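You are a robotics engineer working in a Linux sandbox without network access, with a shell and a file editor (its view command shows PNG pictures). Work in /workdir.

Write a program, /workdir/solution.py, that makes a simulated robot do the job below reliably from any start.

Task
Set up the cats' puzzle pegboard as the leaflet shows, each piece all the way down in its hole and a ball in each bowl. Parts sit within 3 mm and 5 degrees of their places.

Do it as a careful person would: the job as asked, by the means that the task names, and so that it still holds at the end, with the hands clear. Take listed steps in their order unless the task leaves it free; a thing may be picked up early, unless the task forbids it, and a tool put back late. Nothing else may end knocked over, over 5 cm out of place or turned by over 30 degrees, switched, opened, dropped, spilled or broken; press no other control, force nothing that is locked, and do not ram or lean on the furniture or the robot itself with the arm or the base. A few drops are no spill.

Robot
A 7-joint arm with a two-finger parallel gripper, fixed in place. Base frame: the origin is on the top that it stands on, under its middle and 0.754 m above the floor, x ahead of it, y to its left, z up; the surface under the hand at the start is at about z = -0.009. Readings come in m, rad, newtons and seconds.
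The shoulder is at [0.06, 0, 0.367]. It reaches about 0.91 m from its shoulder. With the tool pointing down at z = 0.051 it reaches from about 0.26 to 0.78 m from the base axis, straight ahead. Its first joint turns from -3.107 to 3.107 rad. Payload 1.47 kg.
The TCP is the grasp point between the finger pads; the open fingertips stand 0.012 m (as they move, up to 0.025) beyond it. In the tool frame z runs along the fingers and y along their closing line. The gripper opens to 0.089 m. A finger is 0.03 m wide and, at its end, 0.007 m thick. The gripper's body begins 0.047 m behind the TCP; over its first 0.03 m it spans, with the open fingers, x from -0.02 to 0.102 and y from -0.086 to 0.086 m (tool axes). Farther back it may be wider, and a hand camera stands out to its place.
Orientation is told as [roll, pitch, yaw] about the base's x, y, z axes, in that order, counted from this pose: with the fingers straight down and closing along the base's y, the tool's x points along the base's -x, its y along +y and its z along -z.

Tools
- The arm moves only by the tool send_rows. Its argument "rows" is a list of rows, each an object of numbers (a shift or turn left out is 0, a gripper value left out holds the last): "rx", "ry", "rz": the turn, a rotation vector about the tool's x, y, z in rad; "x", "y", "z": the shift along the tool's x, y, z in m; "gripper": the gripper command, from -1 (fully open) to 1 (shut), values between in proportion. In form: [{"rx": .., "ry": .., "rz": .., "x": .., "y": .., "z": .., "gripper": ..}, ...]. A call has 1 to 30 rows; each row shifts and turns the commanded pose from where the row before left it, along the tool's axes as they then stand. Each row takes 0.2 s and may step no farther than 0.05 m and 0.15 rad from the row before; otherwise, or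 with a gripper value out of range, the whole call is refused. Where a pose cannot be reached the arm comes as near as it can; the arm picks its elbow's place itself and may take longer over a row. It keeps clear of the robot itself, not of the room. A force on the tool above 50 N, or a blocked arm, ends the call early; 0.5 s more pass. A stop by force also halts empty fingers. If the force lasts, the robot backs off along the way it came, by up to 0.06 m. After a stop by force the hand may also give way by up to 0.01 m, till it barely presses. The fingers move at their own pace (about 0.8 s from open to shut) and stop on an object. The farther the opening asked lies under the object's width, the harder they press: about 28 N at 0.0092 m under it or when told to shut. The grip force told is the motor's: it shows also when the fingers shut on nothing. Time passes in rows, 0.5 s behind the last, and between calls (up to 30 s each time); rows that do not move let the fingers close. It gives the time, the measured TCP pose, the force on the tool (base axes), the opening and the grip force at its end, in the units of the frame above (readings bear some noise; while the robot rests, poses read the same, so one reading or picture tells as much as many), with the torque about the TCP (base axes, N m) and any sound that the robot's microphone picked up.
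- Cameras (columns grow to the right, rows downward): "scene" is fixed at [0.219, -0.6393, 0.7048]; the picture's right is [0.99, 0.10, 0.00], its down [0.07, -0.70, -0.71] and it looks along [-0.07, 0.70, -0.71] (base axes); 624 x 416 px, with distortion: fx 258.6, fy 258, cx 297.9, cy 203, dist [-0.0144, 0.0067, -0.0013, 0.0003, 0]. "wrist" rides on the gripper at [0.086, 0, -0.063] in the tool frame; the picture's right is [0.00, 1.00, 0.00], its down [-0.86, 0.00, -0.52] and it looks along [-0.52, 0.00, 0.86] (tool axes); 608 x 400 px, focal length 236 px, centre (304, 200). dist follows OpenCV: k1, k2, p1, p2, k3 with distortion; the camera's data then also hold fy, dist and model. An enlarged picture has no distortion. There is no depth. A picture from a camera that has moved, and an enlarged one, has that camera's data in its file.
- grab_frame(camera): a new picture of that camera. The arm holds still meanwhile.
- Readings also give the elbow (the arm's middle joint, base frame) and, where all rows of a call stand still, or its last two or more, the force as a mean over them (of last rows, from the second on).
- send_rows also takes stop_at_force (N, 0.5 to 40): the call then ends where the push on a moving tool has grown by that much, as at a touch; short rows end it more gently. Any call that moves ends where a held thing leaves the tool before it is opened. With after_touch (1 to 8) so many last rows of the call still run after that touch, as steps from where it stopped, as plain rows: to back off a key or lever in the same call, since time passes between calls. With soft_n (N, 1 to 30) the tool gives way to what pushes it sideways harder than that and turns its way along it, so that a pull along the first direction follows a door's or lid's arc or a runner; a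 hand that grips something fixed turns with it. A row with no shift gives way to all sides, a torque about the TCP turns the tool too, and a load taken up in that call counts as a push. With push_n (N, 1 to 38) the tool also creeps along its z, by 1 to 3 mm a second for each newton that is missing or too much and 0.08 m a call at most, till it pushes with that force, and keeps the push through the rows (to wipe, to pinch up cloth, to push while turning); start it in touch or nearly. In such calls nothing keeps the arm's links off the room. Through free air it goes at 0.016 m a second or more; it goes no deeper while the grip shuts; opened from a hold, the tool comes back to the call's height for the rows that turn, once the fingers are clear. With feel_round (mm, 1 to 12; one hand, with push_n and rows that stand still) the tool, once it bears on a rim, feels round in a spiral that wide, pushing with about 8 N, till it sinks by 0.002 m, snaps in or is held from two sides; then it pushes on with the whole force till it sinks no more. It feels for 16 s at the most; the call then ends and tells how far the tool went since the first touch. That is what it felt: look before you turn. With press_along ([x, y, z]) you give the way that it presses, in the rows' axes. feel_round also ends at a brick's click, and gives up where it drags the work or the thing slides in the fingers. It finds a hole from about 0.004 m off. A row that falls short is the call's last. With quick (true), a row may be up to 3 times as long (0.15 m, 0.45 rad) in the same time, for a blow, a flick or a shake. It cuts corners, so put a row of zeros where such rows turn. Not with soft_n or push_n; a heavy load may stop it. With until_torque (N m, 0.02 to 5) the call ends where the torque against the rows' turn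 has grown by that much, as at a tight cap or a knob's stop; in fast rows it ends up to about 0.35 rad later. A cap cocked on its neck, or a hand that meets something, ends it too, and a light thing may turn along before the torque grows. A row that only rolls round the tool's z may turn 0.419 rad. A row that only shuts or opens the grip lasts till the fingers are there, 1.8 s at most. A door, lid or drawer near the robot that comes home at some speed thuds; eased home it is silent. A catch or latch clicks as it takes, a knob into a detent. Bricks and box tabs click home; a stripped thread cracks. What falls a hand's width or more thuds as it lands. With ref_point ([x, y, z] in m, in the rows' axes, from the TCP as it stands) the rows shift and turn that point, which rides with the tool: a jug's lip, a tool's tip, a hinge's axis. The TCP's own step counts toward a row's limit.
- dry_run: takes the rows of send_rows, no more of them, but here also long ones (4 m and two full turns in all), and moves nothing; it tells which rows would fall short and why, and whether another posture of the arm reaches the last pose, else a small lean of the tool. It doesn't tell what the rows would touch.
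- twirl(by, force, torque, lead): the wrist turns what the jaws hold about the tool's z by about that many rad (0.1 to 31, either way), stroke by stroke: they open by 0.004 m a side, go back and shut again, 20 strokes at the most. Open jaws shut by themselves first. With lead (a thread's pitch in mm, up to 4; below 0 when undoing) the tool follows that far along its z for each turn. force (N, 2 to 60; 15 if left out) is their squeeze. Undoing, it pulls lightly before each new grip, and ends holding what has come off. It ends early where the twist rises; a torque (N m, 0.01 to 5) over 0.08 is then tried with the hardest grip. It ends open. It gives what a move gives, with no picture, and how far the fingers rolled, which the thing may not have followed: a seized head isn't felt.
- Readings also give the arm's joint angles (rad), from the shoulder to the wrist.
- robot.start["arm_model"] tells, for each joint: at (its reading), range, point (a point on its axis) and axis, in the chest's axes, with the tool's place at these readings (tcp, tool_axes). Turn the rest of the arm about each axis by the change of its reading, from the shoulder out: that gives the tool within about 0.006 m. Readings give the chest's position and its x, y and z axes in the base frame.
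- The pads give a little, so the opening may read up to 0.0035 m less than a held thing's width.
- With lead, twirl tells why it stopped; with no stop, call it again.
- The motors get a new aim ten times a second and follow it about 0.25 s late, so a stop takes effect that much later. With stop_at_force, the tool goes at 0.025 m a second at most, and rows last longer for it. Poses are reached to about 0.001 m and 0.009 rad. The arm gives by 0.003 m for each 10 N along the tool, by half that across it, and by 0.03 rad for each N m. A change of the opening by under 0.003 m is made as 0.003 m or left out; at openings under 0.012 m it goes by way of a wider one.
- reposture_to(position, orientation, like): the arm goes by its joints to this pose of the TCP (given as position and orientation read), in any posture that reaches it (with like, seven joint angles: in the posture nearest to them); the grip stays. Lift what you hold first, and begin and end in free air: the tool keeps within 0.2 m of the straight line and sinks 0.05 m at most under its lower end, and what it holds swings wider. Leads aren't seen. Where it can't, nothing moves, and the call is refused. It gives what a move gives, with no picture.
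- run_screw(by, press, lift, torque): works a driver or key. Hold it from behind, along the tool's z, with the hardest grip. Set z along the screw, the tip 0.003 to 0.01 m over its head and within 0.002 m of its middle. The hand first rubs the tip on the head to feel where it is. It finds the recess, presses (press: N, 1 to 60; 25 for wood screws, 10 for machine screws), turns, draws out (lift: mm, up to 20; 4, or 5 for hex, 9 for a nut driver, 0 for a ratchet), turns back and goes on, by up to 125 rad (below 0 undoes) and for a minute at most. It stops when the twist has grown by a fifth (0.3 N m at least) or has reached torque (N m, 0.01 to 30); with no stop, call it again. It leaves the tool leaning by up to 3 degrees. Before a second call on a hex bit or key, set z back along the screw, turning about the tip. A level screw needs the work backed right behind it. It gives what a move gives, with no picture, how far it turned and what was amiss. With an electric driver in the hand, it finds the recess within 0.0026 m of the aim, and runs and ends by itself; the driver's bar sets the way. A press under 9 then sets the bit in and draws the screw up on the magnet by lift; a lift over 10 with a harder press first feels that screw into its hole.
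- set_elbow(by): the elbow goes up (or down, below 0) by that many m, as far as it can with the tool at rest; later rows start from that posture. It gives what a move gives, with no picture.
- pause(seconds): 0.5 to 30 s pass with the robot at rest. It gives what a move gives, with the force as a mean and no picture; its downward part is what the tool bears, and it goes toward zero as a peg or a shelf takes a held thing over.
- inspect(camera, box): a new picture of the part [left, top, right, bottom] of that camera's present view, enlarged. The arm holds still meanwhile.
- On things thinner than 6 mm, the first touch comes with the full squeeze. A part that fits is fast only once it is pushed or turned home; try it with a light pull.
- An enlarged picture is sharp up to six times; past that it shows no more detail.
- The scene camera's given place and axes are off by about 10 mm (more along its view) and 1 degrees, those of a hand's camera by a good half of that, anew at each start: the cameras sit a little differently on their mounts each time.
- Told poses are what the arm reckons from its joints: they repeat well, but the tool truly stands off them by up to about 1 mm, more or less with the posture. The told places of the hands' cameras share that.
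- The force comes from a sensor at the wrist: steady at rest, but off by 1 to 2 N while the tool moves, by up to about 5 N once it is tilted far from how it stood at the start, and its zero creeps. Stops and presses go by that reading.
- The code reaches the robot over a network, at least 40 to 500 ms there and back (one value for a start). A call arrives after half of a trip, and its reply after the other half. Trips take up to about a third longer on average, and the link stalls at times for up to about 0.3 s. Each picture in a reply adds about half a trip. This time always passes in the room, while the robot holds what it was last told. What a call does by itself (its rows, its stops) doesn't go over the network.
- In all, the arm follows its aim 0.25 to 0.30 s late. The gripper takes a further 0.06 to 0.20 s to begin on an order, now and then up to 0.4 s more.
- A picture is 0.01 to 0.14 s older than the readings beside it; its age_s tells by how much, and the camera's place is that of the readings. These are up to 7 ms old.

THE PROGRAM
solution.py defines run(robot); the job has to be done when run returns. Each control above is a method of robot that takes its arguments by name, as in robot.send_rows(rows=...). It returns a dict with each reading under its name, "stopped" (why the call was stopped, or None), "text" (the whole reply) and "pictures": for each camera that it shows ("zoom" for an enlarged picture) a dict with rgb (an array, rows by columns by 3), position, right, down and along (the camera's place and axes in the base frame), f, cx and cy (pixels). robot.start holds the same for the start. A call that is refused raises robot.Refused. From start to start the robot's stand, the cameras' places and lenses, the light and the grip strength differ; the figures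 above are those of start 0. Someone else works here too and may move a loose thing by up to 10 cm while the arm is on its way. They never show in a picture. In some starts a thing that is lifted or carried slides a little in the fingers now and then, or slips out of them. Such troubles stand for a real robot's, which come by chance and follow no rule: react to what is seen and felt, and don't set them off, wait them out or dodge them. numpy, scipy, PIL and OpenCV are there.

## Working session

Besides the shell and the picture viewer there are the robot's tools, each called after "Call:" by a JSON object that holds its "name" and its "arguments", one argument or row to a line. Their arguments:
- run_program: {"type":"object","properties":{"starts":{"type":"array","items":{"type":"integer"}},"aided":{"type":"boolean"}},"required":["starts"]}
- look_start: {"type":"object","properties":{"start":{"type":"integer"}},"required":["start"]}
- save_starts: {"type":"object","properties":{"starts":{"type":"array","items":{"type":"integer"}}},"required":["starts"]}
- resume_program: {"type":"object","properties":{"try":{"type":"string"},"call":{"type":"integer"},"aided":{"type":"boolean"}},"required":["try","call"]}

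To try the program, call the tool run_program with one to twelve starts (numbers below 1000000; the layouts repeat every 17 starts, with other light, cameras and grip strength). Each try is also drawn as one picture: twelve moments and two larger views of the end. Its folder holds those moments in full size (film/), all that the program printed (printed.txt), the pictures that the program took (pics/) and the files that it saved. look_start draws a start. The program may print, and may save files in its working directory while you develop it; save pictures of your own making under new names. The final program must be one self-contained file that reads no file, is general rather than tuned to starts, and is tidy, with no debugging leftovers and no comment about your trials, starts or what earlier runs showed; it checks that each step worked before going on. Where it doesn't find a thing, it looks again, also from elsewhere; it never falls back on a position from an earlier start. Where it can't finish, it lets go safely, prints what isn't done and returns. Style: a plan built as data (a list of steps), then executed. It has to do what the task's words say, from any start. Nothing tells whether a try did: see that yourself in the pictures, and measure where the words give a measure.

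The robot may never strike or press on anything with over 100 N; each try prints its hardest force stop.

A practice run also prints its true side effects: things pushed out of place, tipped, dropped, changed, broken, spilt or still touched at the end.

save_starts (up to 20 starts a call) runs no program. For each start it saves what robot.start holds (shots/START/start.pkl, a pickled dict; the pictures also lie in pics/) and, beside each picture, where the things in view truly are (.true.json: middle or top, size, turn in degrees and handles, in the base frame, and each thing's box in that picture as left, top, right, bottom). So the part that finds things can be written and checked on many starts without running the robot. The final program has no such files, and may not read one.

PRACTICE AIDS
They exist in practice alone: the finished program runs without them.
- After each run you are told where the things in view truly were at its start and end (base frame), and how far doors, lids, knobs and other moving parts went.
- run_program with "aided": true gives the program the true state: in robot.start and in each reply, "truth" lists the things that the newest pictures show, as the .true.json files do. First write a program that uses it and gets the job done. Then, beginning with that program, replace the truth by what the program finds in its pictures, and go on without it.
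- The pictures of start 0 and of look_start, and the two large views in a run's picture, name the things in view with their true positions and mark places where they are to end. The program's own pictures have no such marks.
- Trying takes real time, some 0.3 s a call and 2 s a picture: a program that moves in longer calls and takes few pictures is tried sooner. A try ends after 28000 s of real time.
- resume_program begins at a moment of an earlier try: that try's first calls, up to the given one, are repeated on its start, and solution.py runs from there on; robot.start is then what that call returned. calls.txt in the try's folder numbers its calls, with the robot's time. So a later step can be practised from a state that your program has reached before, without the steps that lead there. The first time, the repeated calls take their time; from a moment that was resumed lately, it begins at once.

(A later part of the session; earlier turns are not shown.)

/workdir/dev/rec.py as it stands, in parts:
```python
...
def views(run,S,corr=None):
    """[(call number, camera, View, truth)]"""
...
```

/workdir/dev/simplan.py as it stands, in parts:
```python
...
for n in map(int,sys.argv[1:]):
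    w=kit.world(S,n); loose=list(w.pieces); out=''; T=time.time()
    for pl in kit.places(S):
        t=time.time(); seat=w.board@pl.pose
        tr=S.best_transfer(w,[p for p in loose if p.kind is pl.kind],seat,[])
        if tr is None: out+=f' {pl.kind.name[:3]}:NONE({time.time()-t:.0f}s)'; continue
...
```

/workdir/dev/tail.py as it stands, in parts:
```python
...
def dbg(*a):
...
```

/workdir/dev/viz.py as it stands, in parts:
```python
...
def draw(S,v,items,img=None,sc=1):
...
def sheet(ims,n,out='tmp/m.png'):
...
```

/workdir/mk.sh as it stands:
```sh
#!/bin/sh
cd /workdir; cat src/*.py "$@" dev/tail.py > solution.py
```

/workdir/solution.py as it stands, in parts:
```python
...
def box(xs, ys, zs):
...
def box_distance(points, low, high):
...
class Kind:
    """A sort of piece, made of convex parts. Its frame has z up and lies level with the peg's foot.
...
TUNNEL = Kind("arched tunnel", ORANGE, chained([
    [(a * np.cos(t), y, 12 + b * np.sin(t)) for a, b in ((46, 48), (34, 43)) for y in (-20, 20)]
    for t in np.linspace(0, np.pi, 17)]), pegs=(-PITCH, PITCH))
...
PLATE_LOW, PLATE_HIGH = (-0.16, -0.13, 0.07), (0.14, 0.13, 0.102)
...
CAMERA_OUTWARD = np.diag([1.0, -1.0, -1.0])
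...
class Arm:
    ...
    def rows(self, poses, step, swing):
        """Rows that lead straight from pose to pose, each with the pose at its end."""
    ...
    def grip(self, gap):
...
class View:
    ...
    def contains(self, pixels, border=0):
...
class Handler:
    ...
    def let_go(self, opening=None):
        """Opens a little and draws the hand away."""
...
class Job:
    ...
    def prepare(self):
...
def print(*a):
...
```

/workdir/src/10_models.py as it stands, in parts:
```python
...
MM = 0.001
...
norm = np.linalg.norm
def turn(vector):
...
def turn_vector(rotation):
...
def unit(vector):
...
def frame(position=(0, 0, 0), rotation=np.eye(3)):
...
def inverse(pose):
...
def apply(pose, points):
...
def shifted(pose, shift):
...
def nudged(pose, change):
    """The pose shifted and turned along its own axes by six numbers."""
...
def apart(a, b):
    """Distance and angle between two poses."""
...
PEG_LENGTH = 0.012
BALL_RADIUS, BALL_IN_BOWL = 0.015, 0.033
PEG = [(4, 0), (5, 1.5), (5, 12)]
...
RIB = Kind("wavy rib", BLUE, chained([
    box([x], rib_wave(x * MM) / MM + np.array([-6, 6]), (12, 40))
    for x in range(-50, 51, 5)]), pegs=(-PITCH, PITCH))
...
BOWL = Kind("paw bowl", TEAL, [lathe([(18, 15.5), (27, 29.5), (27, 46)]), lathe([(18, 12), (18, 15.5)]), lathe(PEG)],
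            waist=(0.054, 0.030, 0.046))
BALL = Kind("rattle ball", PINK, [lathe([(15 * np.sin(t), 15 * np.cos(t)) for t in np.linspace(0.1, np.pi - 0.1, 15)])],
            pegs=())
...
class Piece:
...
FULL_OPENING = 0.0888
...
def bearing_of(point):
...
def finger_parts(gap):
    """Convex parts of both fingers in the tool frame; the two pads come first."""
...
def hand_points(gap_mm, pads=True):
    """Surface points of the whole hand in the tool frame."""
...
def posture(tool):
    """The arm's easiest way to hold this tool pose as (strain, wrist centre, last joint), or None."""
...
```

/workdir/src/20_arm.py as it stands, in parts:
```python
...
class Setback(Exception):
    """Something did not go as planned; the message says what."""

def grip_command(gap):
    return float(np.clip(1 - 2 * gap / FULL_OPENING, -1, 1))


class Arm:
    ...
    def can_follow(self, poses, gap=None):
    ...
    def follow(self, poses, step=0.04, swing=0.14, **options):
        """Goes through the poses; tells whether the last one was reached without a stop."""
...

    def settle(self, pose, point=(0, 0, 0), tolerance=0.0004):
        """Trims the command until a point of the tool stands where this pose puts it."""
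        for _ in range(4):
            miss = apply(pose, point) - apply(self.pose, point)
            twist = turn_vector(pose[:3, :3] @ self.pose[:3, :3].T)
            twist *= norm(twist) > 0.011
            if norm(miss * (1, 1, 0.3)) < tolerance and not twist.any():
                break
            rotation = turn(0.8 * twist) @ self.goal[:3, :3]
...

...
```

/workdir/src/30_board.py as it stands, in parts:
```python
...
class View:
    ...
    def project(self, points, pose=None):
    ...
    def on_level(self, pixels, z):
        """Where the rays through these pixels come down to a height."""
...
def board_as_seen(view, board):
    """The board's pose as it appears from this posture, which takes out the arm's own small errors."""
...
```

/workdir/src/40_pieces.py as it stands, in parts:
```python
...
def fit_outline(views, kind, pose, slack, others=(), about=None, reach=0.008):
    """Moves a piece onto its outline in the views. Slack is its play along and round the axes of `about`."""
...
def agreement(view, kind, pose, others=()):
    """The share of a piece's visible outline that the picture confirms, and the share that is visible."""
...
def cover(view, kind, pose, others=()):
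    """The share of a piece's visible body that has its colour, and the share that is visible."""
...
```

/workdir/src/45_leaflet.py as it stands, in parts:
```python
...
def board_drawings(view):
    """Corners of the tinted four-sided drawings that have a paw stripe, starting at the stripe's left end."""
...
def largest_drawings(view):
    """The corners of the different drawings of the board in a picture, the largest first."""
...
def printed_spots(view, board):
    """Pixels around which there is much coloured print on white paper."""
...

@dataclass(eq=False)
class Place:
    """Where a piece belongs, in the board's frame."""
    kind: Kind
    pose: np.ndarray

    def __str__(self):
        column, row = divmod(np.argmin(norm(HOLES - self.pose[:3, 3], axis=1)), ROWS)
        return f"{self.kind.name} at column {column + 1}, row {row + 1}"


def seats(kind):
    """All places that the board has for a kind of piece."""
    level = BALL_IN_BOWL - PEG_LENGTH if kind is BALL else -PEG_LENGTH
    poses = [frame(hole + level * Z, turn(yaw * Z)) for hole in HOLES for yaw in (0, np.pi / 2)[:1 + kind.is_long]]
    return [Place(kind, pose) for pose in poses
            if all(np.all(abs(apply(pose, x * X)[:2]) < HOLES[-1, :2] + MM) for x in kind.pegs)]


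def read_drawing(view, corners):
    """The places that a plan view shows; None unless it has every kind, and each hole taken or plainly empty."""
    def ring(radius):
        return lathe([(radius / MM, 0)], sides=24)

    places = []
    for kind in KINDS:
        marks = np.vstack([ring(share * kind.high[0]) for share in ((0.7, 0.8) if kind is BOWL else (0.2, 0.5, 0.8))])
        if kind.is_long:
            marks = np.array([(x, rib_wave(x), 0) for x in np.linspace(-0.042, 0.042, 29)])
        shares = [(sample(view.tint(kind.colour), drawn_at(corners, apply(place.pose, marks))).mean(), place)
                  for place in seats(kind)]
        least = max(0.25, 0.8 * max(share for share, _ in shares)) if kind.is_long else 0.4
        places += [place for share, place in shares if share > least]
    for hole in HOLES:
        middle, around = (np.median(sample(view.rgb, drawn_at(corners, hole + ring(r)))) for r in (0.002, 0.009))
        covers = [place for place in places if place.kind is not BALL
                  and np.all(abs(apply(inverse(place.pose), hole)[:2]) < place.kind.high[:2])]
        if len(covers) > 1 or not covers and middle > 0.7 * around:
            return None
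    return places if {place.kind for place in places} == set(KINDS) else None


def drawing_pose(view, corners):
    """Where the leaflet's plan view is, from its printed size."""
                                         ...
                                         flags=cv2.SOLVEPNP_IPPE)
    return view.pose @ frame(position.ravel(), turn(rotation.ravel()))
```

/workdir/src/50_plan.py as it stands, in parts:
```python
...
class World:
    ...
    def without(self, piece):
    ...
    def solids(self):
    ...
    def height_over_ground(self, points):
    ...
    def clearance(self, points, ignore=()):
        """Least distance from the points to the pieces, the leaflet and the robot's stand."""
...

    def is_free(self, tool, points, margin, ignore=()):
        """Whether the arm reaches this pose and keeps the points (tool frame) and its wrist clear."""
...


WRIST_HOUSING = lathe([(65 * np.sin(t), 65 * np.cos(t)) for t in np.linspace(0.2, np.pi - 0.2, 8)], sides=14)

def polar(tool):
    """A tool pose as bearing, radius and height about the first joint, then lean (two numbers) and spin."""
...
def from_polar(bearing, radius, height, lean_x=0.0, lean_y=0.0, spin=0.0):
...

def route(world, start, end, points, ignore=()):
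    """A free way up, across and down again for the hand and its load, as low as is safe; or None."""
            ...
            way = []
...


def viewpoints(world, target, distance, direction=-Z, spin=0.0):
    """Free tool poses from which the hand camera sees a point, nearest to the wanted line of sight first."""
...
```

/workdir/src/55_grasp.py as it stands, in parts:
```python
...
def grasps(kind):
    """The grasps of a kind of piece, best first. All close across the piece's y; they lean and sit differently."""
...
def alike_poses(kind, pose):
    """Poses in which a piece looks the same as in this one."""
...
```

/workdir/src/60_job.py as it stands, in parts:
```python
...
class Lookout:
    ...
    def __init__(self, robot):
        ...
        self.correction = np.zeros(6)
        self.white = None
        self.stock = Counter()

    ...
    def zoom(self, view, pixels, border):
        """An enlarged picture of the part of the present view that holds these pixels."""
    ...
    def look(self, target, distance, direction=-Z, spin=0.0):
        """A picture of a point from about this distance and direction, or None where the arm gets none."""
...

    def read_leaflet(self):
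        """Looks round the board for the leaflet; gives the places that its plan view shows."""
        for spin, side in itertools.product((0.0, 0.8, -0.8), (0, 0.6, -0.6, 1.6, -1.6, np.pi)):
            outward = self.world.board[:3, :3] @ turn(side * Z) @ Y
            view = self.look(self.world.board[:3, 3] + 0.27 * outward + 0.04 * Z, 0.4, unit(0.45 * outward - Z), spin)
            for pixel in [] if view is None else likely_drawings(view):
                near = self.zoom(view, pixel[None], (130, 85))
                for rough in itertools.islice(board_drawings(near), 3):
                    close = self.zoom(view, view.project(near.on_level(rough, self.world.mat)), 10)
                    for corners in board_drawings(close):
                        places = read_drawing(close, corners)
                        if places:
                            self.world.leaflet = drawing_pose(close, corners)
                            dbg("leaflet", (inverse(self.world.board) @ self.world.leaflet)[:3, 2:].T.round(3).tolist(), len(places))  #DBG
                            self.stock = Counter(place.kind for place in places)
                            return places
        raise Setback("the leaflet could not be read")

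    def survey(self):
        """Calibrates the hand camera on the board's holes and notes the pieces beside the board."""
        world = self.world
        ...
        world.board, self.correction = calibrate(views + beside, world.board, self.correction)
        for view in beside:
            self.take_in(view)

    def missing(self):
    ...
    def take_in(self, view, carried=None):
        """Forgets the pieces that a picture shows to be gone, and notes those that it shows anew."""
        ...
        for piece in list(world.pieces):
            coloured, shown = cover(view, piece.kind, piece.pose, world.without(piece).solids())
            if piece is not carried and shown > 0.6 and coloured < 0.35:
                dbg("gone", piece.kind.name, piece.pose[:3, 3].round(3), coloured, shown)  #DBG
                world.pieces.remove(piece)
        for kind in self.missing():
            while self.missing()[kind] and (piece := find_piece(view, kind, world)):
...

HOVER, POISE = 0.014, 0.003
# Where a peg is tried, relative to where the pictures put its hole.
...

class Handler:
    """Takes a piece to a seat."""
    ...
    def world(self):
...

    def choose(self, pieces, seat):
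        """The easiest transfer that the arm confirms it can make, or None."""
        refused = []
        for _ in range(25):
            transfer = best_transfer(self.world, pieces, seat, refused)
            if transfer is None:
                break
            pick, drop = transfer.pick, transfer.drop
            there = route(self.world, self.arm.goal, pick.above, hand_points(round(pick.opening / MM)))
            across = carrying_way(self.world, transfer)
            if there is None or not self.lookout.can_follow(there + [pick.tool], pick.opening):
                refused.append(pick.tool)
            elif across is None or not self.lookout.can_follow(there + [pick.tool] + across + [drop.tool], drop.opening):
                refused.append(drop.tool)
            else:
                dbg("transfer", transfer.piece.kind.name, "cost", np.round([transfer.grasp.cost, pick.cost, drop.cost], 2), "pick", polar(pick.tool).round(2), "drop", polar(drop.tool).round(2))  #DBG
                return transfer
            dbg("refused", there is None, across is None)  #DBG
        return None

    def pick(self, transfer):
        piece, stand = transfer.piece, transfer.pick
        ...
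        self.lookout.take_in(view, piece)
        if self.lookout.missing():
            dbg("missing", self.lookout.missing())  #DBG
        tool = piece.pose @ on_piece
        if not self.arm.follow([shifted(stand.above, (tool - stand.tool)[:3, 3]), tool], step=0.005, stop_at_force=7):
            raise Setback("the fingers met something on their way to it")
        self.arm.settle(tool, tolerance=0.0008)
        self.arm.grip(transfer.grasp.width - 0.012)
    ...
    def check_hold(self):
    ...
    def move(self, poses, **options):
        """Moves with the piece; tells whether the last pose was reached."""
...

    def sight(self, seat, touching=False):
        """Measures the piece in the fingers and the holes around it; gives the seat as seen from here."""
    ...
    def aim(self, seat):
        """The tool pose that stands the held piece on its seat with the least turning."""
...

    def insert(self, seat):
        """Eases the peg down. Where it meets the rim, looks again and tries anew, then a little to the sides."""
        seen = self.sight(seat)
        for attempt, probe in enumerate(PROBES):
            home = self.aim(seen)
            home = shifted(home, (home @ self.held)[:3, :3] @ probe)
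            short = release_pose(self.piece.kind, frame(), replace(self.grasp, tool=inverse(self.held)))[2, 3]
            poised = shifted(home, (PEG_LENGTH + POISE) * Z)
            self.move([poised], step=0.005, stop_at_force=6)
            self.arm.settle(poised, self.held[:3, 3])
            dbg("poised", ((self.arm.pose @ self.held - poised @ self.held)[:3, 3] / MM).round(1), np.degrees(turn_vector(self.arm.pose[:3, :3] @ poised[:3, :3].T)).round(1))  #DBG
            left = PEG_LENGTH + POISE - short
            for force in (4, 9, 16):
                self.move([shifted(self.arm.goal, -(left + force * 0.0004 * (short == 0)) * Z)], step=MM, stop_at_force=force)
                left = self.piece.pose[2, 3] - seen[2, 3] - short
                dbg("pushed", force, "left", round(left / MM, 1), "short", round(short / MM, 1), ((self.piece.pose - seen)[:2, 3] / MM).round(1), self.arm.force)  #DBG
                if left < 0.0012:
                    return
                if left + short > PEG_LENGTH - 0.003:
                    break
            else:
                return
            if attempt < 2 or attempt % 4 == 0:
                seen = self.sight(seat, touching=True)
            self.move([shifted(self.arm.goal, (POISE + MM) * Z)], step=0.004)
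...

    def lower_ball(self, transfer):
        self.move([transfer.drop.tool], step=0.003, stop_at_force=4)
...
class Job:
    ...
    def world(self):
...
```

```bash
cd /workdir && python - <<'E'
def sub(p,a,b,new):
    s=open(p).read(); i=s.index(a); j=s.index(b,i) if b else len(s); open(p,'w').write(s[:i]+new+s[j:])
def rep(p,a,b):
    s=open(p).read(); assert s.count(a)==1,(a,s.count(a)); open(p,'w').write(s.replace(a,b))
open('dev/ed.py','w').write('''def sub(p,a,b,new):
    s=open(p).read(); i=s.index(a); j=s.index(b,i) if b else len(s); open(p,'w').write(s[:i]+new+s[j:])
def rep(p,a,b):
    s=open(p).read(); assert s.count(a)==1,(a,s.count(a)); open(p,'w').write(s.replace(a,b))
M,A,B,P,L,W,G,J=['src/'+n+'.py' for n in '10_models 20_arm 30_board 40_pieces 45_leaflet 50_plan 55_grasp 60_job'.split()]
''')
exec(open('dev/ed.py').read())
rep(M,'0.015, 0.033','0.015, 0.031')
sub(W,'def route(','def viewpoints','''def climb(world, tool, rise, points, ignore=(), directions=(Z,)):
    """The pose so much higher that the hand reaches in a straight line, if need be slanting outward; or None."""
    if rise <= 0:
        return tool
    margin = min(0.0015, world.room(tool, points, ignore) - 0.0005)
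    outward = turn(bearing_of(tool[:3, 3]) * Z) @ X
    for direction in [*directions, Z + 0.4 * outward, Z + outward, Z + 2 * outward]:
        shift = direction * rise / direction[2]
        shares = np.linspace(1, 0, int(norm(shift) / 0.015) + 2, endpoint=False) ** 1.5
        if all(world.is_free(shifted(tool, share * shift), points, margin, ignore) for share in shares):
            return shifted(tool, shift)
    return None


def sweep(world, start, end, points, ignore):
    """A free way from pose to pose, straight or bent round the robot's stand; or None."""
    a, b = polar(start), polar(end)
    count = int(max(1.15 * apart(start, end)[0] / 0.035, (abs(b[0] + b[5] - a[0] - a[5]) + norm((b - a)[3:5])) / 0.13)) + 1
    for arc in (0.5, 1.0, 0.0, 1.6, 2.5):
        way = []
        for share in np.arange(1, count) / count:
            pose = from_polar(*(a + share * (b - a)))
            straight = start[:3, 3] + share * (end[:3, 3] - start[:3, 3])
            pose[:3, 3] = straight + arc * (pose[:3, 3] - straight)
            from_ends = min(norm((pose - start)[:3, 3]), norm((pose - end)[:3, 3]))
            if not world.is_free(pose, points, min(0.014, 0.002 + 0.15 * from_ends), ignore):
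                break
            way.append(pose)
        else:
            return way
    return None


def route(world, start, end, points, ignore=()):
    """A free way up, across and down again for the hand and its load, as low as is safe; or None."""
    for lift in (0, 0.015, 0.03, 0.045, 0.06, 0.08, 0.11, 0.15, 0.22):
        floor = min(start[2, 3], end[2, 3]) + lift
        first, last = (climb(world, pose, floor - pose[2, 3], points, ignore) for pose in (start, end))
        way = None if first is None or last is None else sweep(world, first, last, points, ignore)
        if way is not None:
            return [first] * (first is not start) + way + [last] * (last is not end) + [end]
    return None


''')
sub(W,'    def is_free','WRIST_HOUSING =','''    def room(self, tool, points, ignore=()):
        """Least distance from points in the tool frame to anything."""
        return min(self.height_over_ground(apply(tool, points)), self.clearance(apply(tool, points), ignore))

    def is_free(self, tool, points, margin, ignore=()):
        """Whether the arm reaches this pose and keeps the points (tool frame) and its wrist clear."""
        held = posture(tool)
        if held is None:
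            return False
        points = np.vstack([apply(tool, points), held[1] + WRIST_HOUSING])
        return self.height_over_ground(points) > min(margin, 0.004) and self.clearance(points, ignore) > margin


''')
sub(G,'@dataclass\nclass Stand',None,'''@dataclass
class Stand:
    """Where the hand takes or leaves a piece, how wide it opens there, and from where it comes."""
    tool: np.ndarray
    opening: float
    above: np.ndarray
    cost: float


@dataclass
class Transfer:
    piece: Piece
    grasp: Grasp
    pick: Stand
    drop: Stand

    @property
    def cost(self):
        return self.grasp.cost + self.pick.cost + self.drop.cost + self.piece.failures


PICK_PLAYS, DROP_PLAYS = (0.008, 0.005, 0.003), (0.004, 0.0025)
LIFT, HOVER = 0.018, 0.024


def laden_points(kind, tool, width):
    """Surface points of the hand and of the piece that it holds, in the tool frame."""
    return np.vstack([hand_points(round(width / MM)), apply(inverse(tool), kind.points)])


def way_out(world, tool, points, ignore):
    """A pose clear above the pieces that the hand reaches from this one in a straight line, or None."""
    rise = max(world.mat + 0.085 - apply(tool, points)[:, 2].min(), 0.02)
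    return climb(world, tool, rise, points, ignore, (Z - tool[:3, 2], 0.05 * Z - tool[:3, 2], Z))


def release_pose(kind, seat, grasp):
    """Where a piece is let go: on its seat, or as near as the fingers' ends allow."""
    lowest = apply(grasp.tool, finger_parts(grasp.width)[0])[:, 2].min()
    rim = BOWL.high[2] - BALL_IN_BOWL if kind is BALL else PEG_LENGTH
    return shifted(seat, max(rim + 0.0025 - lowest, 0) * Z)


def is_like(a, b):
    return norm((a - b)[:3] * (1, 1, 1, 10)) < 0.15


class TransferSearch:
    """Looks for the easiest way to bring one of some pieces to a seat in a single grasp."""

    def __init__(self, world, pieces, seat):
        self.world, self.pieces, self.seat = world, pieces, seat
        self.kind = pieces[0].kind
        self.refused, self.stands = [], {}

    def refuse(self, stand):
        self.refused.append(stand.tool)
        self.stands = {key: other for key, other in self.stands.items() if not (other and is_like(other.tool, stand.tool))}

    def tools(self, pose, grasp):
        """The tool poses within reach for a grasp on a piece, with their strains, the easiest first."""
        options = []
        for alike in alike_poses(self.kind, pose):
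            tool = alike @ grasp.tool
            held = posture(tool) if tool[2, 2] < -0.45 and abs(tool[2, 1]) < 0.3 else None
            if held and not any(is_like(tool, other) for other in self.refused):
                options.append((held[0] + (1 + tool[2, 2]) * (3 if self.kind is BALL else 0.5), tool))
        return sorted(options, key=lambda option: option[0])

    def easiest_stand(self, world, piece, grasp, plays, lift):
        """The easiest stand for a grasp on a piece, with the widest of these plays that fits; or None."""
        shut, laden = hand_points(round(grasp.width / MM)), laden_points(self.kind, grasp.tool, grasp.width)
        best = None
        for strain, tool in self.tools(piece.pose, grasp):
            if best and strain >= best.cost:
                break
            if not (world.is_free(tool, shut, 0.002, [piece]) and world.is_free(shifted(tool, lift * Z), laden, 0.002, [piece])):
                continue
            for play in plays:
                opening = min(grasp.width + 2 * play, FULL_OPENING)
                points = hand_points(round(opening / MM))
                room = world.clearance(apply(tool, points), [piece])
                cost = strain + 80 * max(0.009 - room, 0) + 40 * (plays[0] - play)
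                if room > 0.002 and (not best or cost < best.cost):
                    above = way_out(world, tool, points, [piece] if play < 0.004 else [])
                    if above is not None:
                        best = Stand(tool, opening, above, cost)
        return best

    def pick(self, piece, grasp):
        if (piece, grasp) not in self.stands:
            self.stands[piece, grasp] = self.easiest_stand(self.world, piece, grasp, PICK_PLAYS, LIFT)
        return self.stands[piece, grasp]

    def drop(self, piece, grasp):
        taken = piece if norm(piece.middle - self.seat[:3, 3]) < 0.1 else None
        if (taken, grasp, "drop") not in self.stands:
            placed = Piece(self.kind, release_pose(self.kind, self.seat, grasp))
            self.stands[taken, grasp, "drop"] = self.easiest_stand(self.world.without(taken), placed, grasp, DROP_PLAYS, HOVER)
        return self.stands[taken, grasp, "drop"]

    def best(self):
        best = None
        for grasp, piece in itertools.product(grasps(self.kind), self.pieces):
            if best and 2 * grasp.cost > best.cost + best.grasp.cost:
                break
            if self.drop(piece, grasp) and self.pick(piece, grasp):
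                transfer = Transfer(piece, grasp, self.pick(piece, grasp), self.drop(piece, grasp))
                best = transfer if not best or transfer.cost < best.cost else best
        return best


def carrying_way(world, transfer):
    """The way of a piece from just out of its collar to just over its seat, or None."""
    points = laden_points(transfer.piece.kind, transfer.grasp.tool, transfer.grasp.width)
    start, end = shifted(transfer.pick.tool, LIFT * Z), shifted(transfer.drop.tool, HOVER * Z)
    way = route(world.without(transfer.piece), start, end, points)
    return way and [start] + way


''')
sub(J,'    def read_leaflet','    def survey','''    def read_leaflet(self):
        """Looks round the board for the leaflet; gives the places that its plan view shows."""
        for side, (slant, spin) in itertools.product((0, 1.6, -1.6, np.pi), ((0.75, 0), (0.6, 0.8), (0.6, -0.8), (1.0, 0.3))):
            outward = self.world.board[:3, :3] @ turn(side * Z) @ Y
            view = self.look(self.world.board[:3, 3] + 0.27 * outward + 0.06 * Z, 0.42, unit(slant * outward - Z), spin)
            for pixel in [] if view is None else printed_spots(view, self.world.board):
                near = self.zoom(view, pixel[None], (110, 72))
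                for rough in largest_drawings(near)[:2]:
                    close = self.zoom(view, view.project(near.on_level(rough, self.world.mat)), 10)
                    for corners in board_drawings(close):
                        places = read_drawing(close, corners)
                        if places:
                            self.plan_view = close, corners
                            self.world.leaflet = drawing_pose(close, corners, self.correction)
                            dbg("leaflet", (inverse(self.world.board) @ self.world.leaflet)[:3, 2:].T.round(3).tolist(), len(places), round(sum(norm(p.pose - 1) * (i + 1) for i, p in enumerate(places)), 3))  #DBG
                            self.stock = Counter(place.kind for place in places)
                            return places
        raise Setback("the leaflet could not be read")

''')
rep(J,'        self.white = None\n','        self.white = self.plan_view = None\n')
rep(J,'''        for view in beside:
            self.take_in(view)''','''        world.leaflet = drawing_pose(*self.plan_view, self.correction)
        dbg("leaflet", (inverse(self.world.board) @ self.world.leaflet)[:3, 2:].T.round(3).tolist(), self.white)  #DBG
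        for view in beside:
            self.take_in(view)''')
rep(L,'def drawing_pose(view, corners):','def drawing_pose(view, corners, correction):')
rep(L,'return view.pose @ frame(position','return nudged(view.told, correction) @ frame(position')
rep(J,'''            coloured, shown = cover(view, piece.kind, piece.pose, world.without(piece).solids())
            if piece is not carried and shown > 0.6 and coloured < 0.35:
                dbg("gone", piece.kind.name, piece.pose[:3, 3].round(3), coloured, shown)  #DBG
                world.pieces.remove(piece)
''','''            if piece is not carried and unit(view.pose[:3, 3] - piece.middle)[2] > 0.6:
                coloured, shown = cover(view, piece.kind, piece.pose, world.without(piece).solids())
                if shown > 0.7 and coloured < 0.3:
                    dbg("gone", piece.kind.name, piece.pose[:3, 3].round(3), coloured, shown)  #DBG
                    world.pieces.remove(piece)
''')
sub(J,'HOVER, POISE =','class Handler','''POISE = 0.003
# How far ahead of or behind its seen place a peg is tried: that is the direction the camera judges worst.
PROBES = MM * np.array([0, 0, 2, -2, 4, -4, 1, -1])


''')
sub(J,'    def choose','    def pick','''    def choose(self, pieces, seat):
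        """The easiest transfer that the arm confirms it can make, or None."""
        search = TransferSearch(self.world, pieces, seat)
        for _ in range(40):
            transfer = search.best()
            if transfer is None:
                break
            pick, drop = transfer.pick, transfer.drop
            there = route(self.world, self.arm.goal, pick.above, hand_points(round(pick.opening / MM)))
            across = carrying_way(self.world, transfer)
            if there and across and self.lookout.can_follow(there + [pick.tool] + across + [drop.tool, drop.above], drop.opening):
                dbg("transfer", transfer.piece.kind.name, "cost", np.round([transfer.grasp.cost, pick.cost, drop.cost], 2), "pick", polar(pick.tool).round(2), "drop", polar(drop.tool).round(2))  #DBG
                return transfer
            dbg("refused", there is None, across is None, polar(pick.tool).round(2), polar(drop.tool).round(3))  #DBG
            search.refuse(drop if there and self.arm.can_follow(there + [pick.tool], pick.opening) else pick)
        return None

''')
rep(J,'''        if self.lookout.missing():
            dbg("missing", self.lookout.missing())  #DBG
''','')
sub(J,'    def sight','    def aim','''    def sight(self, seat, doubtful):
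        """Measures the piece in the fingers and the holes around it; gives the seat as seen from here.

        One picture tells little about distance and tilt, so these are changed only where there is reason to.
        """
        kind, tool = self.piece.kind, self.arm.pose
        view = self.lookout.view()
        board = board_as_seen(view, self.world.board)
        close = self.lookout.zoom(view, view.project(apply(self.piece.pose, kind.corners)), 25)
        expected = tool @ self.held
        twist = 0.1 if kind is RIB else 0.01 * kind.is_long
        firm = fit_outline([close], kind, expected, (0.002, 0.001, 0.0001, 0.003, 0.004, twist), about=expected, reach=0.004)
        loose = fit_outline([close], kind, expected, (0.005, 0.001, 0.005, 0.003, 0.2, twist), about=expected, reach=0.01)
        matches = [agreement(close, kind, pose)[0] for pose in (firm, loose)]
        slid = matches[1] - matches[0] > (-0.03 if doubtful or apart(firm, loose)[1] > 0.07 else 0.12)
        dbg("sight board", (((board @ inverse(self.world.board) @ seat) - seat)[:3, 3] / MM).round(1), *[f"| {((inverse(tool @ self.held) @ p)[:3, 3] / MM).round(1)} {np.degrees(turn_vector((inverse(expected) @ p)[:3, :3])).round(1)} {m:.2f}" for p, m in zip((firm, loose), matches)], "SLID" * bool(slid))  #DBG
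        if max(matches) > 0.3:
            self.held = inverse(tool) @ (loose if slid else firm)
        self.check_hold()
        return board @ inverse(self.world.board) @ seat

''')
sub(J,'    def insert','    def lower_ball','''    def insert(self, seat):
        """Eases the peg down. Where it meets the rim it feels round for the hole, and failing that looks anew."""
        for attempt, probe in enumerate(PROBES):
            seen = self.sight(seat, doubtful=attempt > 0)
            home = self.aim(seen)
            home = shifted(home, (home @ self.held)[:3, 0] * probe)
            short = release_pose(self.piece.kind, frame(), replace(self.grasp, tool=inverse(self.held)))[2, 3]
            poised = shifted(home, (PEG_LENGTH + POISE) * Z)
            self.move([poised], step=0.005, stop_at_force=6)
            self.arm.settle(poised, self.held[:3, 3])
            def state(): return f"{((home @ self.held)[:3, :3].T @ (self.arm.pose @ self.held - seen)[:3, 3] / MM).round(1)} yaw {np.degrees(turn_vector(self.arm.pose[:3, :3] @ poised[:3, :3].T))[2]:.1f} F{((home @ self.held)[:3, :3].T @ self.arm.force).round(1)}"  #DBG
            s0 = state()  #DBG
            self.move([shifted(self.arm.goal, (short - PEG_LENGTH - POISE - MM) * Z)], step=0.0015, stop_at_force=5)
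            dbg("pushed", s0, "->", state(), "short", round(short / MM, 1))  #DBG
            if self.piece.pose[2, 3] - seen[2, 3] > min(short + 0.0025, 0.008):
                self.arm.feel_down()
                self.check_hold()
                dbg("felt", state())  #DBG
            if self.piece.pose[2, 3] - seen[2, 3] < min(short + 0.005, 0.008):
                return
            self.move([shifted(self.arm.goal, (home[2, 3] + PEG_LENGTH + 2 * POISE - self.arm.pose[2, 3]) * Z)], step=0.004)
        raise Setback("its peg did not find the hole")

''')
sub(A,'    def settle','    def grip','''    def settle(self, pose, point=(0, 0, 0)):
        """Trims the command until a point of the tool stands about where this pose puts it."""
        for _ in range(3):
            miss = apply(pose, point) - apply(self.pose, point)
            twist = turn_vector(pose[:3, :3] @ self.pose[:3, :3].T)
            twist *= norm(twist) > 0.011
            if norm(miss * (1, 1, 0.5)) < 0.0008 and not twist.any():
                break
            rotation = turn(0.8 * twist) @ self.goal[:3, :3]
            self.follow([frame(apply(self.goal, point) + 0.8 * miss - rotation @ point, rotation)], 0.005, stop_at_force=6)

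    def feel_down(self):
        """Bears down lightly and feels round in a small spiral until the tool sinks."""
        down = self.goal[:3, :3].T @ -Z
        self.reading = self.robot.send_rows(rows=[{"x": 0.0}] * 3, push_n=8, feel_round=2, press_along=down.tolist())
        self.goal = self.pose

''')
rep(J,'self.arm.settle(tool, tolerance=0.0008)','self.arm.settle(tool)')
E
sed -i 's/tr=S.best_transfer(w,\[p for p in loose if p.kind is pl.kind\],seat,\[\])/se=S.TransferSearch(w,[p for p in loose if p.kind is pl.kind],seat); nr=0\n        while (tr:=se.best()) and nr<40 and not (S.carrying_way(w,tr) and S.route(w,here,tr.pick.above,S.hand_points(round(tr.pick.opening*1e3)))): se.refuse(tr.drop); nr+=1\n        if nr: out+=f" refused{nr}"\n        if tr: here=tr.drop.above/; s/out=.."; T=/XX/; s/loose=list(w.pieces);/loose=list(w.pieces); here=S.from_polar(0,.35,.25);/' dev/simplan.py; ./mk.sh; python dev/lint.py; (python dev/simplan.py 0 1 2 3 4 5 6 7 8 > tmp/a.txt 2>&1 & python dev/simplan.py 9 10 11 12 13 14 15 16 > tmp/b.txt 2>&1; wait); cat tmp/a.txt tmp/b.txt
```

```text
undefined {} unused []
[2123, 1272, 581, 389, 922, 891, 5] 3.110532283782959
0 15s  arc:NONE(8s)
1 22s  wav:0.5+0.2+0.1@20(2s) paw:0.7+0.3+0.1@40(12s) rat:0.0+0.1+0.5@17(0s) rat:0.4+0.4+0.5@32(1s)
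2 10s  arc:0.5+0.1+0.5@30(3s) sho:0.4+0.3+0.0@0(1s)
3 11s  arc:0.3+0.0+0.4@10(3s) wav:0.5+0.4+0.0@10(2s)
4 26s  wav:0.5+0.1+0.1@20(2s) sho:0.9+0.0+0.0@20(2s) paw:0.8+0.5+0.1@40(14s) rat:0.0+0.1+0.5@0(1s) rat:0.0+0.1+0.5@17(0s) rat:0.4+0.7+0.5@32(1s)
5 11s  sho:0.3+0.2+0.0@0(1s) rat:0.0+0.0+0.5@0(0s) rat:0.0+0.1+0.5@17(1s)
6 7s 
7 9s  wav:0.9+0.1+0.5@20(2s) rat:0.0+0.1+0.5@0(1s)
8 21s  wav:0.5+0.0+0.1@20(2s) sho:0.3+0.3+0.0@0(0s) paw:0.7+0.3+0.1@40(12s) rat:0.0+0.1+0.5@17(0s) rat:0.4+0.4+0.5@32(1s)
[2123, 1272, 581, 389, 922, 891, 5] 2.9426939487457275
9 7s 
10 8s  wav:1.7+0.2+0.4@30(2s) rat:0.0+0.0+0.5@0(1s)
11 23s  wav:0.5+0.1+0.1@20(2s) sho:0.6+0.1+0.0@10(1s) paw:0.7+0.4+0.1@40(12s) rat:0.0+0.1+0.5@17(0s) rat:0.4+0.6+0.5@32(1s)
12 15s  arc:1.5+0.1+0.3@30(7s) wav:0.0+0.0+0.5@0(1s)
13 12s  paw:0.4+0.2+0.1@30(5s) rat:0.0+0.1+0.5@17(0s) rat:0.0+0.2+0.5@17(1s)
14 10s  arc:0.8+0.0+0.2@10(4s)
15 15s  arc:NONE(8s)
16 21s  wav:0.5+0.1+0.1@20(2s) paw:0.7+0.2+0.1@40(12s) rat:0.0+0.1+0.5@17(0s) rat:0.4+0.4+0.5@17(1s)
```

```bash
cd /workdir && cat > tmp/c7.py <<'E'
import os; os.environ['OPENBLAS_NUM_THREADS']='1'
import sys,time; sys.path[:0]=['.','dev']
import solution as S, kit, numpy as np
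np.set_printoptions(suppress=True,precision=3)
for n in (0,15,12,14,10,2):
    w=kit.world(S,n); pl=kit.places(S)[0 if n!=10 else 1]; seat=w.board@pl.pose
    print(n,'mat',round(w.mat,3),'ends',S.apply(seat,[(-.046,0,0),(.046,0,0)])[:,:2].ravel(),[round(S.box_distance(S.apply(S.shifted(seat,h*S.Z),pl.kind.points),S.PLATE_LOW,S.PLATE_HIGH).min(),4) for h in (0,.012,.016,.02,.024)])
    for h in (.015,.018,.021):
        S.HOVER=h; tr=S.TransferSearch(w,[p for p in w.pieces if p.kind is pl.kind],seat).best()
        print('  ',h,tr and (round(tr.grasp.cost,2),round(tr.drop.cost,2),tr.grasp.tool[:3,3],tr.grasp.tool[:3,2],S.carrying_way(w,tr) is not None))
E
python tmp/c7.py; ls runs/008_start0/pics | head -30
```

```text
0 mat -0.001 ends [ 0.192 -0.078  0.131 -0.147] [np.float64(0.0079), np.float64(-0.0026), np.float64(-0.0052), np.float64(-0.0052), np.float64(-0.0089)]
   0.015 None
   0.018 None
   0.021 None
15 mat 0.002 ends [ 0.191 -0.103  0.12  -0.162] [np.float64(0.0048), np.float64(-0.0043), np.float64(-0.0043), np.float64(-0.0044), np.float64(-0.0044)]
   0.015 None
   0.018 None
   0.021 None
12 mat 0.003 ends [ 0.189 -0.057  0.178 -0.148] [np.float64(0.0224), np.float64(0.0202), np.float64(0.0198), np.float64(0.0198), np.float64(0.0198)]
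   0.015 (np.float64(1.53), np.float64(0.28), array([0.044, 0.   , 0.048]), array([-0.5  ,  0.   , -0.866]), True)
   0.018 (np.float64(1.53), np.float64(0.28), array([0.044, 0.   , 0.048]), array([-0.5  ,  0.   , -0.866]), True)
   0.021 (np.float64(1.53), np.float64(0.28), array([0.044, 0.   , 0.048]), array([-0.5  ,  0.   , -0.866]), True)
14 mat 0.001 ends [ 0.183 -0.081  0.163 -0.171] [np.float64(0.0129), np.float64(0.0115), np.float64(0.0114), np.float64(0.0114), np.float64(0.0114)]
   0.015 (np.float64(0.77), np.float64(0.23), array([0.032, 0.   , 0.054]), array([-0.174,  0.   , -0.985]), True)
   0.018 (np.float64(0.77), np.float64(0.23), array([0.032, 0.   , 0.054]), array([-0.174,  0.   , -0.985]), True)
   0.021 (np.float64(0.77), np.float64(0.23), array([0.032, 0.   , 0.054]), array([-0.174,  0.   , -0.985]), True)
10 mat 0.0 ends [ 0.184  0.069  0.19  -0.023] [np.float64(0.0428), np.float64(0.0368), np.float64(0.0355), np.float64(0.0346), np.float64(0.0341)]
   0.015 (np.float64(1.67), np.float64(0.39), array([0.052, 0.005, 0.045]), array([-0.464, -0.185, -0.866]), True)
   0.018 (np.float64(1.67), np.float64(0.39), array([0.052, 0.005, 0.045]), array([-0.464, -0.185, -0.866]), True)
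   0.021 (np.float64(1.67), np.float64(0.39), array([0.052, 0.005, 0.045]), array([-0.464, -0.185, -0.866]), True)
2 mat 0.005 ends [ 0.204  0.038  0.197 -0.053] [np.float64(0.0398), np.float64(0.0386), np.float64(0.0385), np.float64(0.0381), np.float64(0.0381)]
   0.015 (np.float64(0.54), np.float64(0.49), array([0.012, 0.   , 0.068]), array([-0.5  ,  0.   , -0.866]), True)
   0.018 (np.float64(0.54), np.float64(0.49), array([0.012, 0.   , 0.068]), array([-0.5  ,  0.   , -0.866]), True)
   0.021 (np.float64(0.54), np.float64(0.49), array([0.012, 0.   , 0.068]), array([-0.5  ,  0.   , -0.866]), True)
000_scene.json
000_scene.png
000_wrist.json
000_wrist.png
006_wrist.json
006_wrist.png
009_wrist.json
009_wrist.png
013_wrist.json
013_wrist.png
017_wrist.json
017_wrist.png
021_wrist.json
021_wrist.png
025_wrist.json
025_wrist.png
028_wrist.json
028_wrist.png
033_wrist.json
033_wrist.png
034_zoom.json
034_zoom.png
038_wrist.json
038_wrist.png
041_wrist.json
041_wrist.png
047_wrist.json
047_wrist.png
051_wrist.json
051_wrist.png
```

```bash
cd /workdir && cat > tmp/c8.py <<'E'
import sys; sys.path[:0]=['.','dev']
import solution as S, kit, rec, viz, cv2, numpy as np
V,board,start=rec.views('runs/008_start0',S)
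PL=S.Kind('p',None,[S.box(*zip(S.PLATE_LOW,S.PLATE_HIGH))]); ims=[]
for i,c,v,t in V:
    p=v.project(np.array([.14,-.13,.08]))
    if v.contains(p,30) and v.f<300:
        print(i,v.pose[:3,3].round(2))
        im=viz.draw(S,v,[(PL,np.eye(4),(0,255,0)),(S.TUNNEL,board@kit.places(S)[0].pose,(0,0,255))],sc=2)
        im=cv2.copyMakeBorder(im,300,300,300,300,0); x,y=(p*2+300).astype(int); ims.append(im[y-170:y+170,x-200:x+200])
viz.sheet(ims[:9],3)
E
python tmp/c8.py
```

```text
5 [ 0.36 -0.1   0.34]
8 [ 0.33 -0.16  0.27]
17 [ 0.37 -0.12  0.2 ]
20 [ 0.29 -0.09  0.22]
23 [0.29 0.01 0.24]
37 [ 0.1  -0.31  0.3 ]
40 [ 0.07 -0.29  0.24]
41 [ 0.22 -0.64  0.7 ]
```

View /workdir/tmp/m.png

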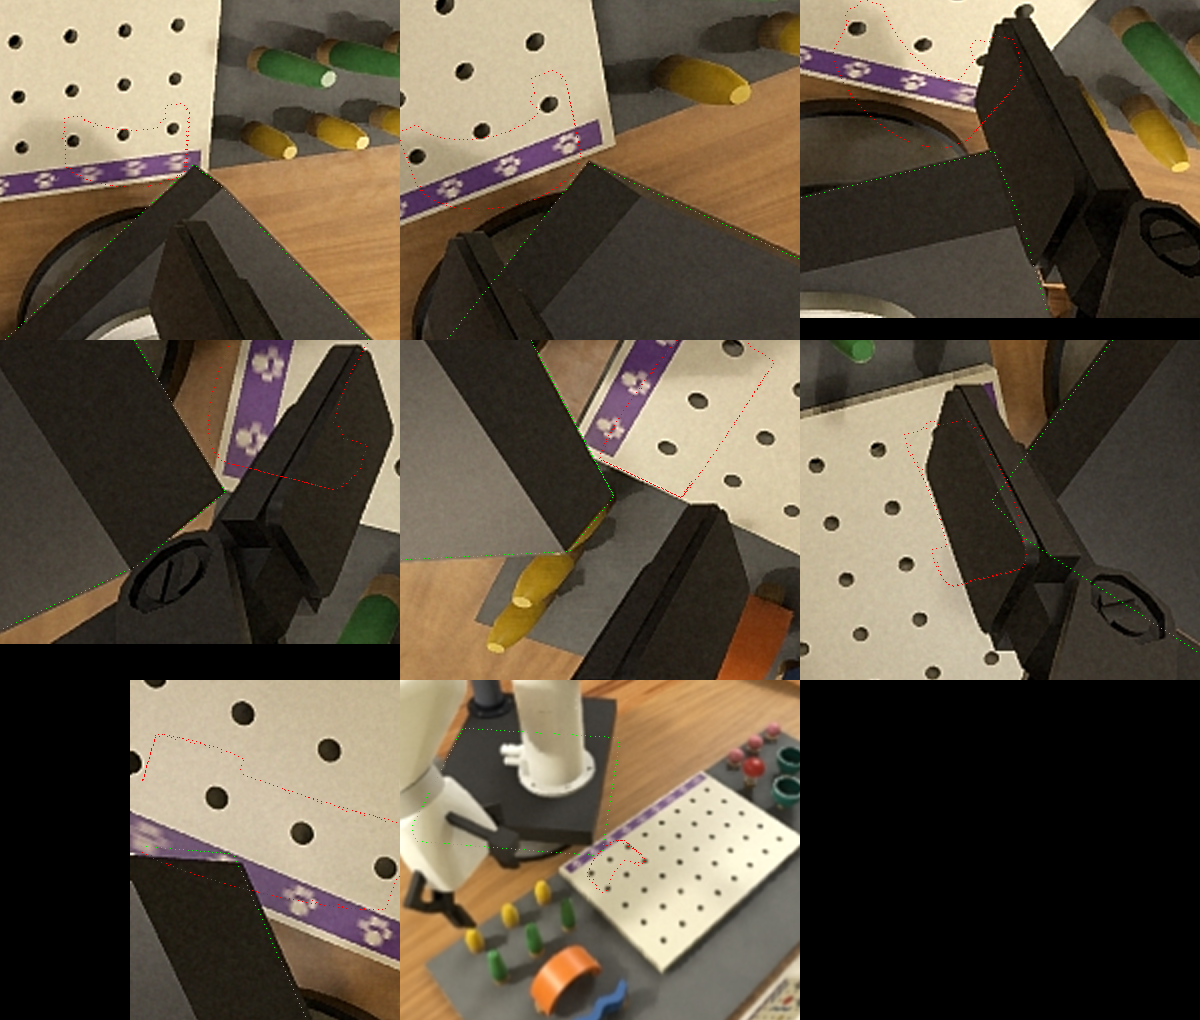

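```bash
cd /workdir && python - <<'E'
import sys; sys.path[:0]=['.','dev']
import solution as S, kit
print([round(kit.board(S,n)[2,3]-.016,3) for n in range(17)])
print([tuple(kit.board(S,n)[:2,3].round(3).tolist()) for n in range(17)])
E
cat > dev/e8.py <<'E'
def run(robot):
    job=Job(robot); job.prepare()
    H=job.handler; arm=H.arm; L=job.lookout; w=job.world
    if norm(w.board[:2,3]-(.29,-.11))>.05 or abs(robot.start['position'][0]-.4041)>1e-3: return
    arm.grip(.048)
    for spin,z,y,lean in ((0,.05,0,0),(1.57,.05,0,0),(0,.05,-.125,0),(0,.05,0,-.5),(0,.08,0,0),(0,.08,-.125,-.5)):
        R=turn(lean*Y)@turn(spin*Z)@CAMERA_OUTWARD
        a=frame((.24,y,z),R); way=route(replace(w,pieces=[],collars=[]),arm.goal,a,hand_points(48))[::-3][::-1]
        xs=np.arange(.23,.12,-.005); P=way+[frame((x,y,z),R) for x in xs]
        t=robot.dry_run(rows=[r for r,_ in arm.rows(P,1,1)][:30])['text']
        dbg('probe',spin,z,y,lean,len(arm.rows(way,1,1)),[round(1e3*box_distance(apply(p,hand_points(48)),PLATE_LOW,PLATE_HIGH).min()) for p in P[len(way):]],t[:260])
    piece=[p for p in w.pieces if p.kind is TUNNEL][0]
    g=min(grasps(TUNNEL),key=lambda g:norm(g.tool[:3,3]-(.032,0,.054))+abs(g.tool[0,2]+.174))
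    se=TransferSearch(w,[piece],frame()); st=se.pick(piece,g); tr=Transfer(piece,g,st,st)
    H.pick(tr); H.move([shifted(arm.goal,.018*Z)],step=.004); H.move([shifted(arm.goal,.08*Z)],step=.02)
    for y,z in ((0,.06),(-.115,.06),(0,.025)):
        a=frame((.215,y,z))@inverse(H.held)
        H.move([shifted(a,.05*Z),a],step=.02)
        H.move([shifted(a,-.05*X)],step=.002,stop_at_force=3); dbg('touch',y,z,H.piece.pose[:3,3].round(4),round(1e3*box_distance(apply(H.piece.pose,TUNNEL.points),PLATE_LOW,PLATE_HIGH).min(),1),arm.reading['stopped'])
        L.view(); H.move([a],step=.02)
    H.move([shifted(st.tool,.1*Z),shifted(st.tool,.024*Z)],step=.02); H.insert(st.tool@inverse(g.tool)); H.let_go()
E
./mk.sh dev/e8.py
```

```text
[np.float64(-0.001), np.float64(0.001), np.float64(0.005), np.float64(0.001), np.float64(0.001), np.float64(0.005), np.float64(0.0), np.float64(0.002), np.float64(0.002), np.float64(0.008), np.float64(0.0), np.float64(0.004), np.float64(0.003), np.float64(0.0), np.float64(0.001), np.float64(0.002), np.float64(0.005)]
[(0.288, -0.091), (0.165, -0.483), (0.287, 0.087), (0.279, 0.003), (0.472, -0.264), (0.397, -0.308), (0.24, -0.136), (0.244, -0.15), (0.424, -0.319), (0.237, -0.147), (0.274, -0.071), (0.432, -0.309), (0.275, -0.013), (0.223, -0.441), (0.272, -0.045), (0.283, -0.131), (0.237, -0.457)]
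```

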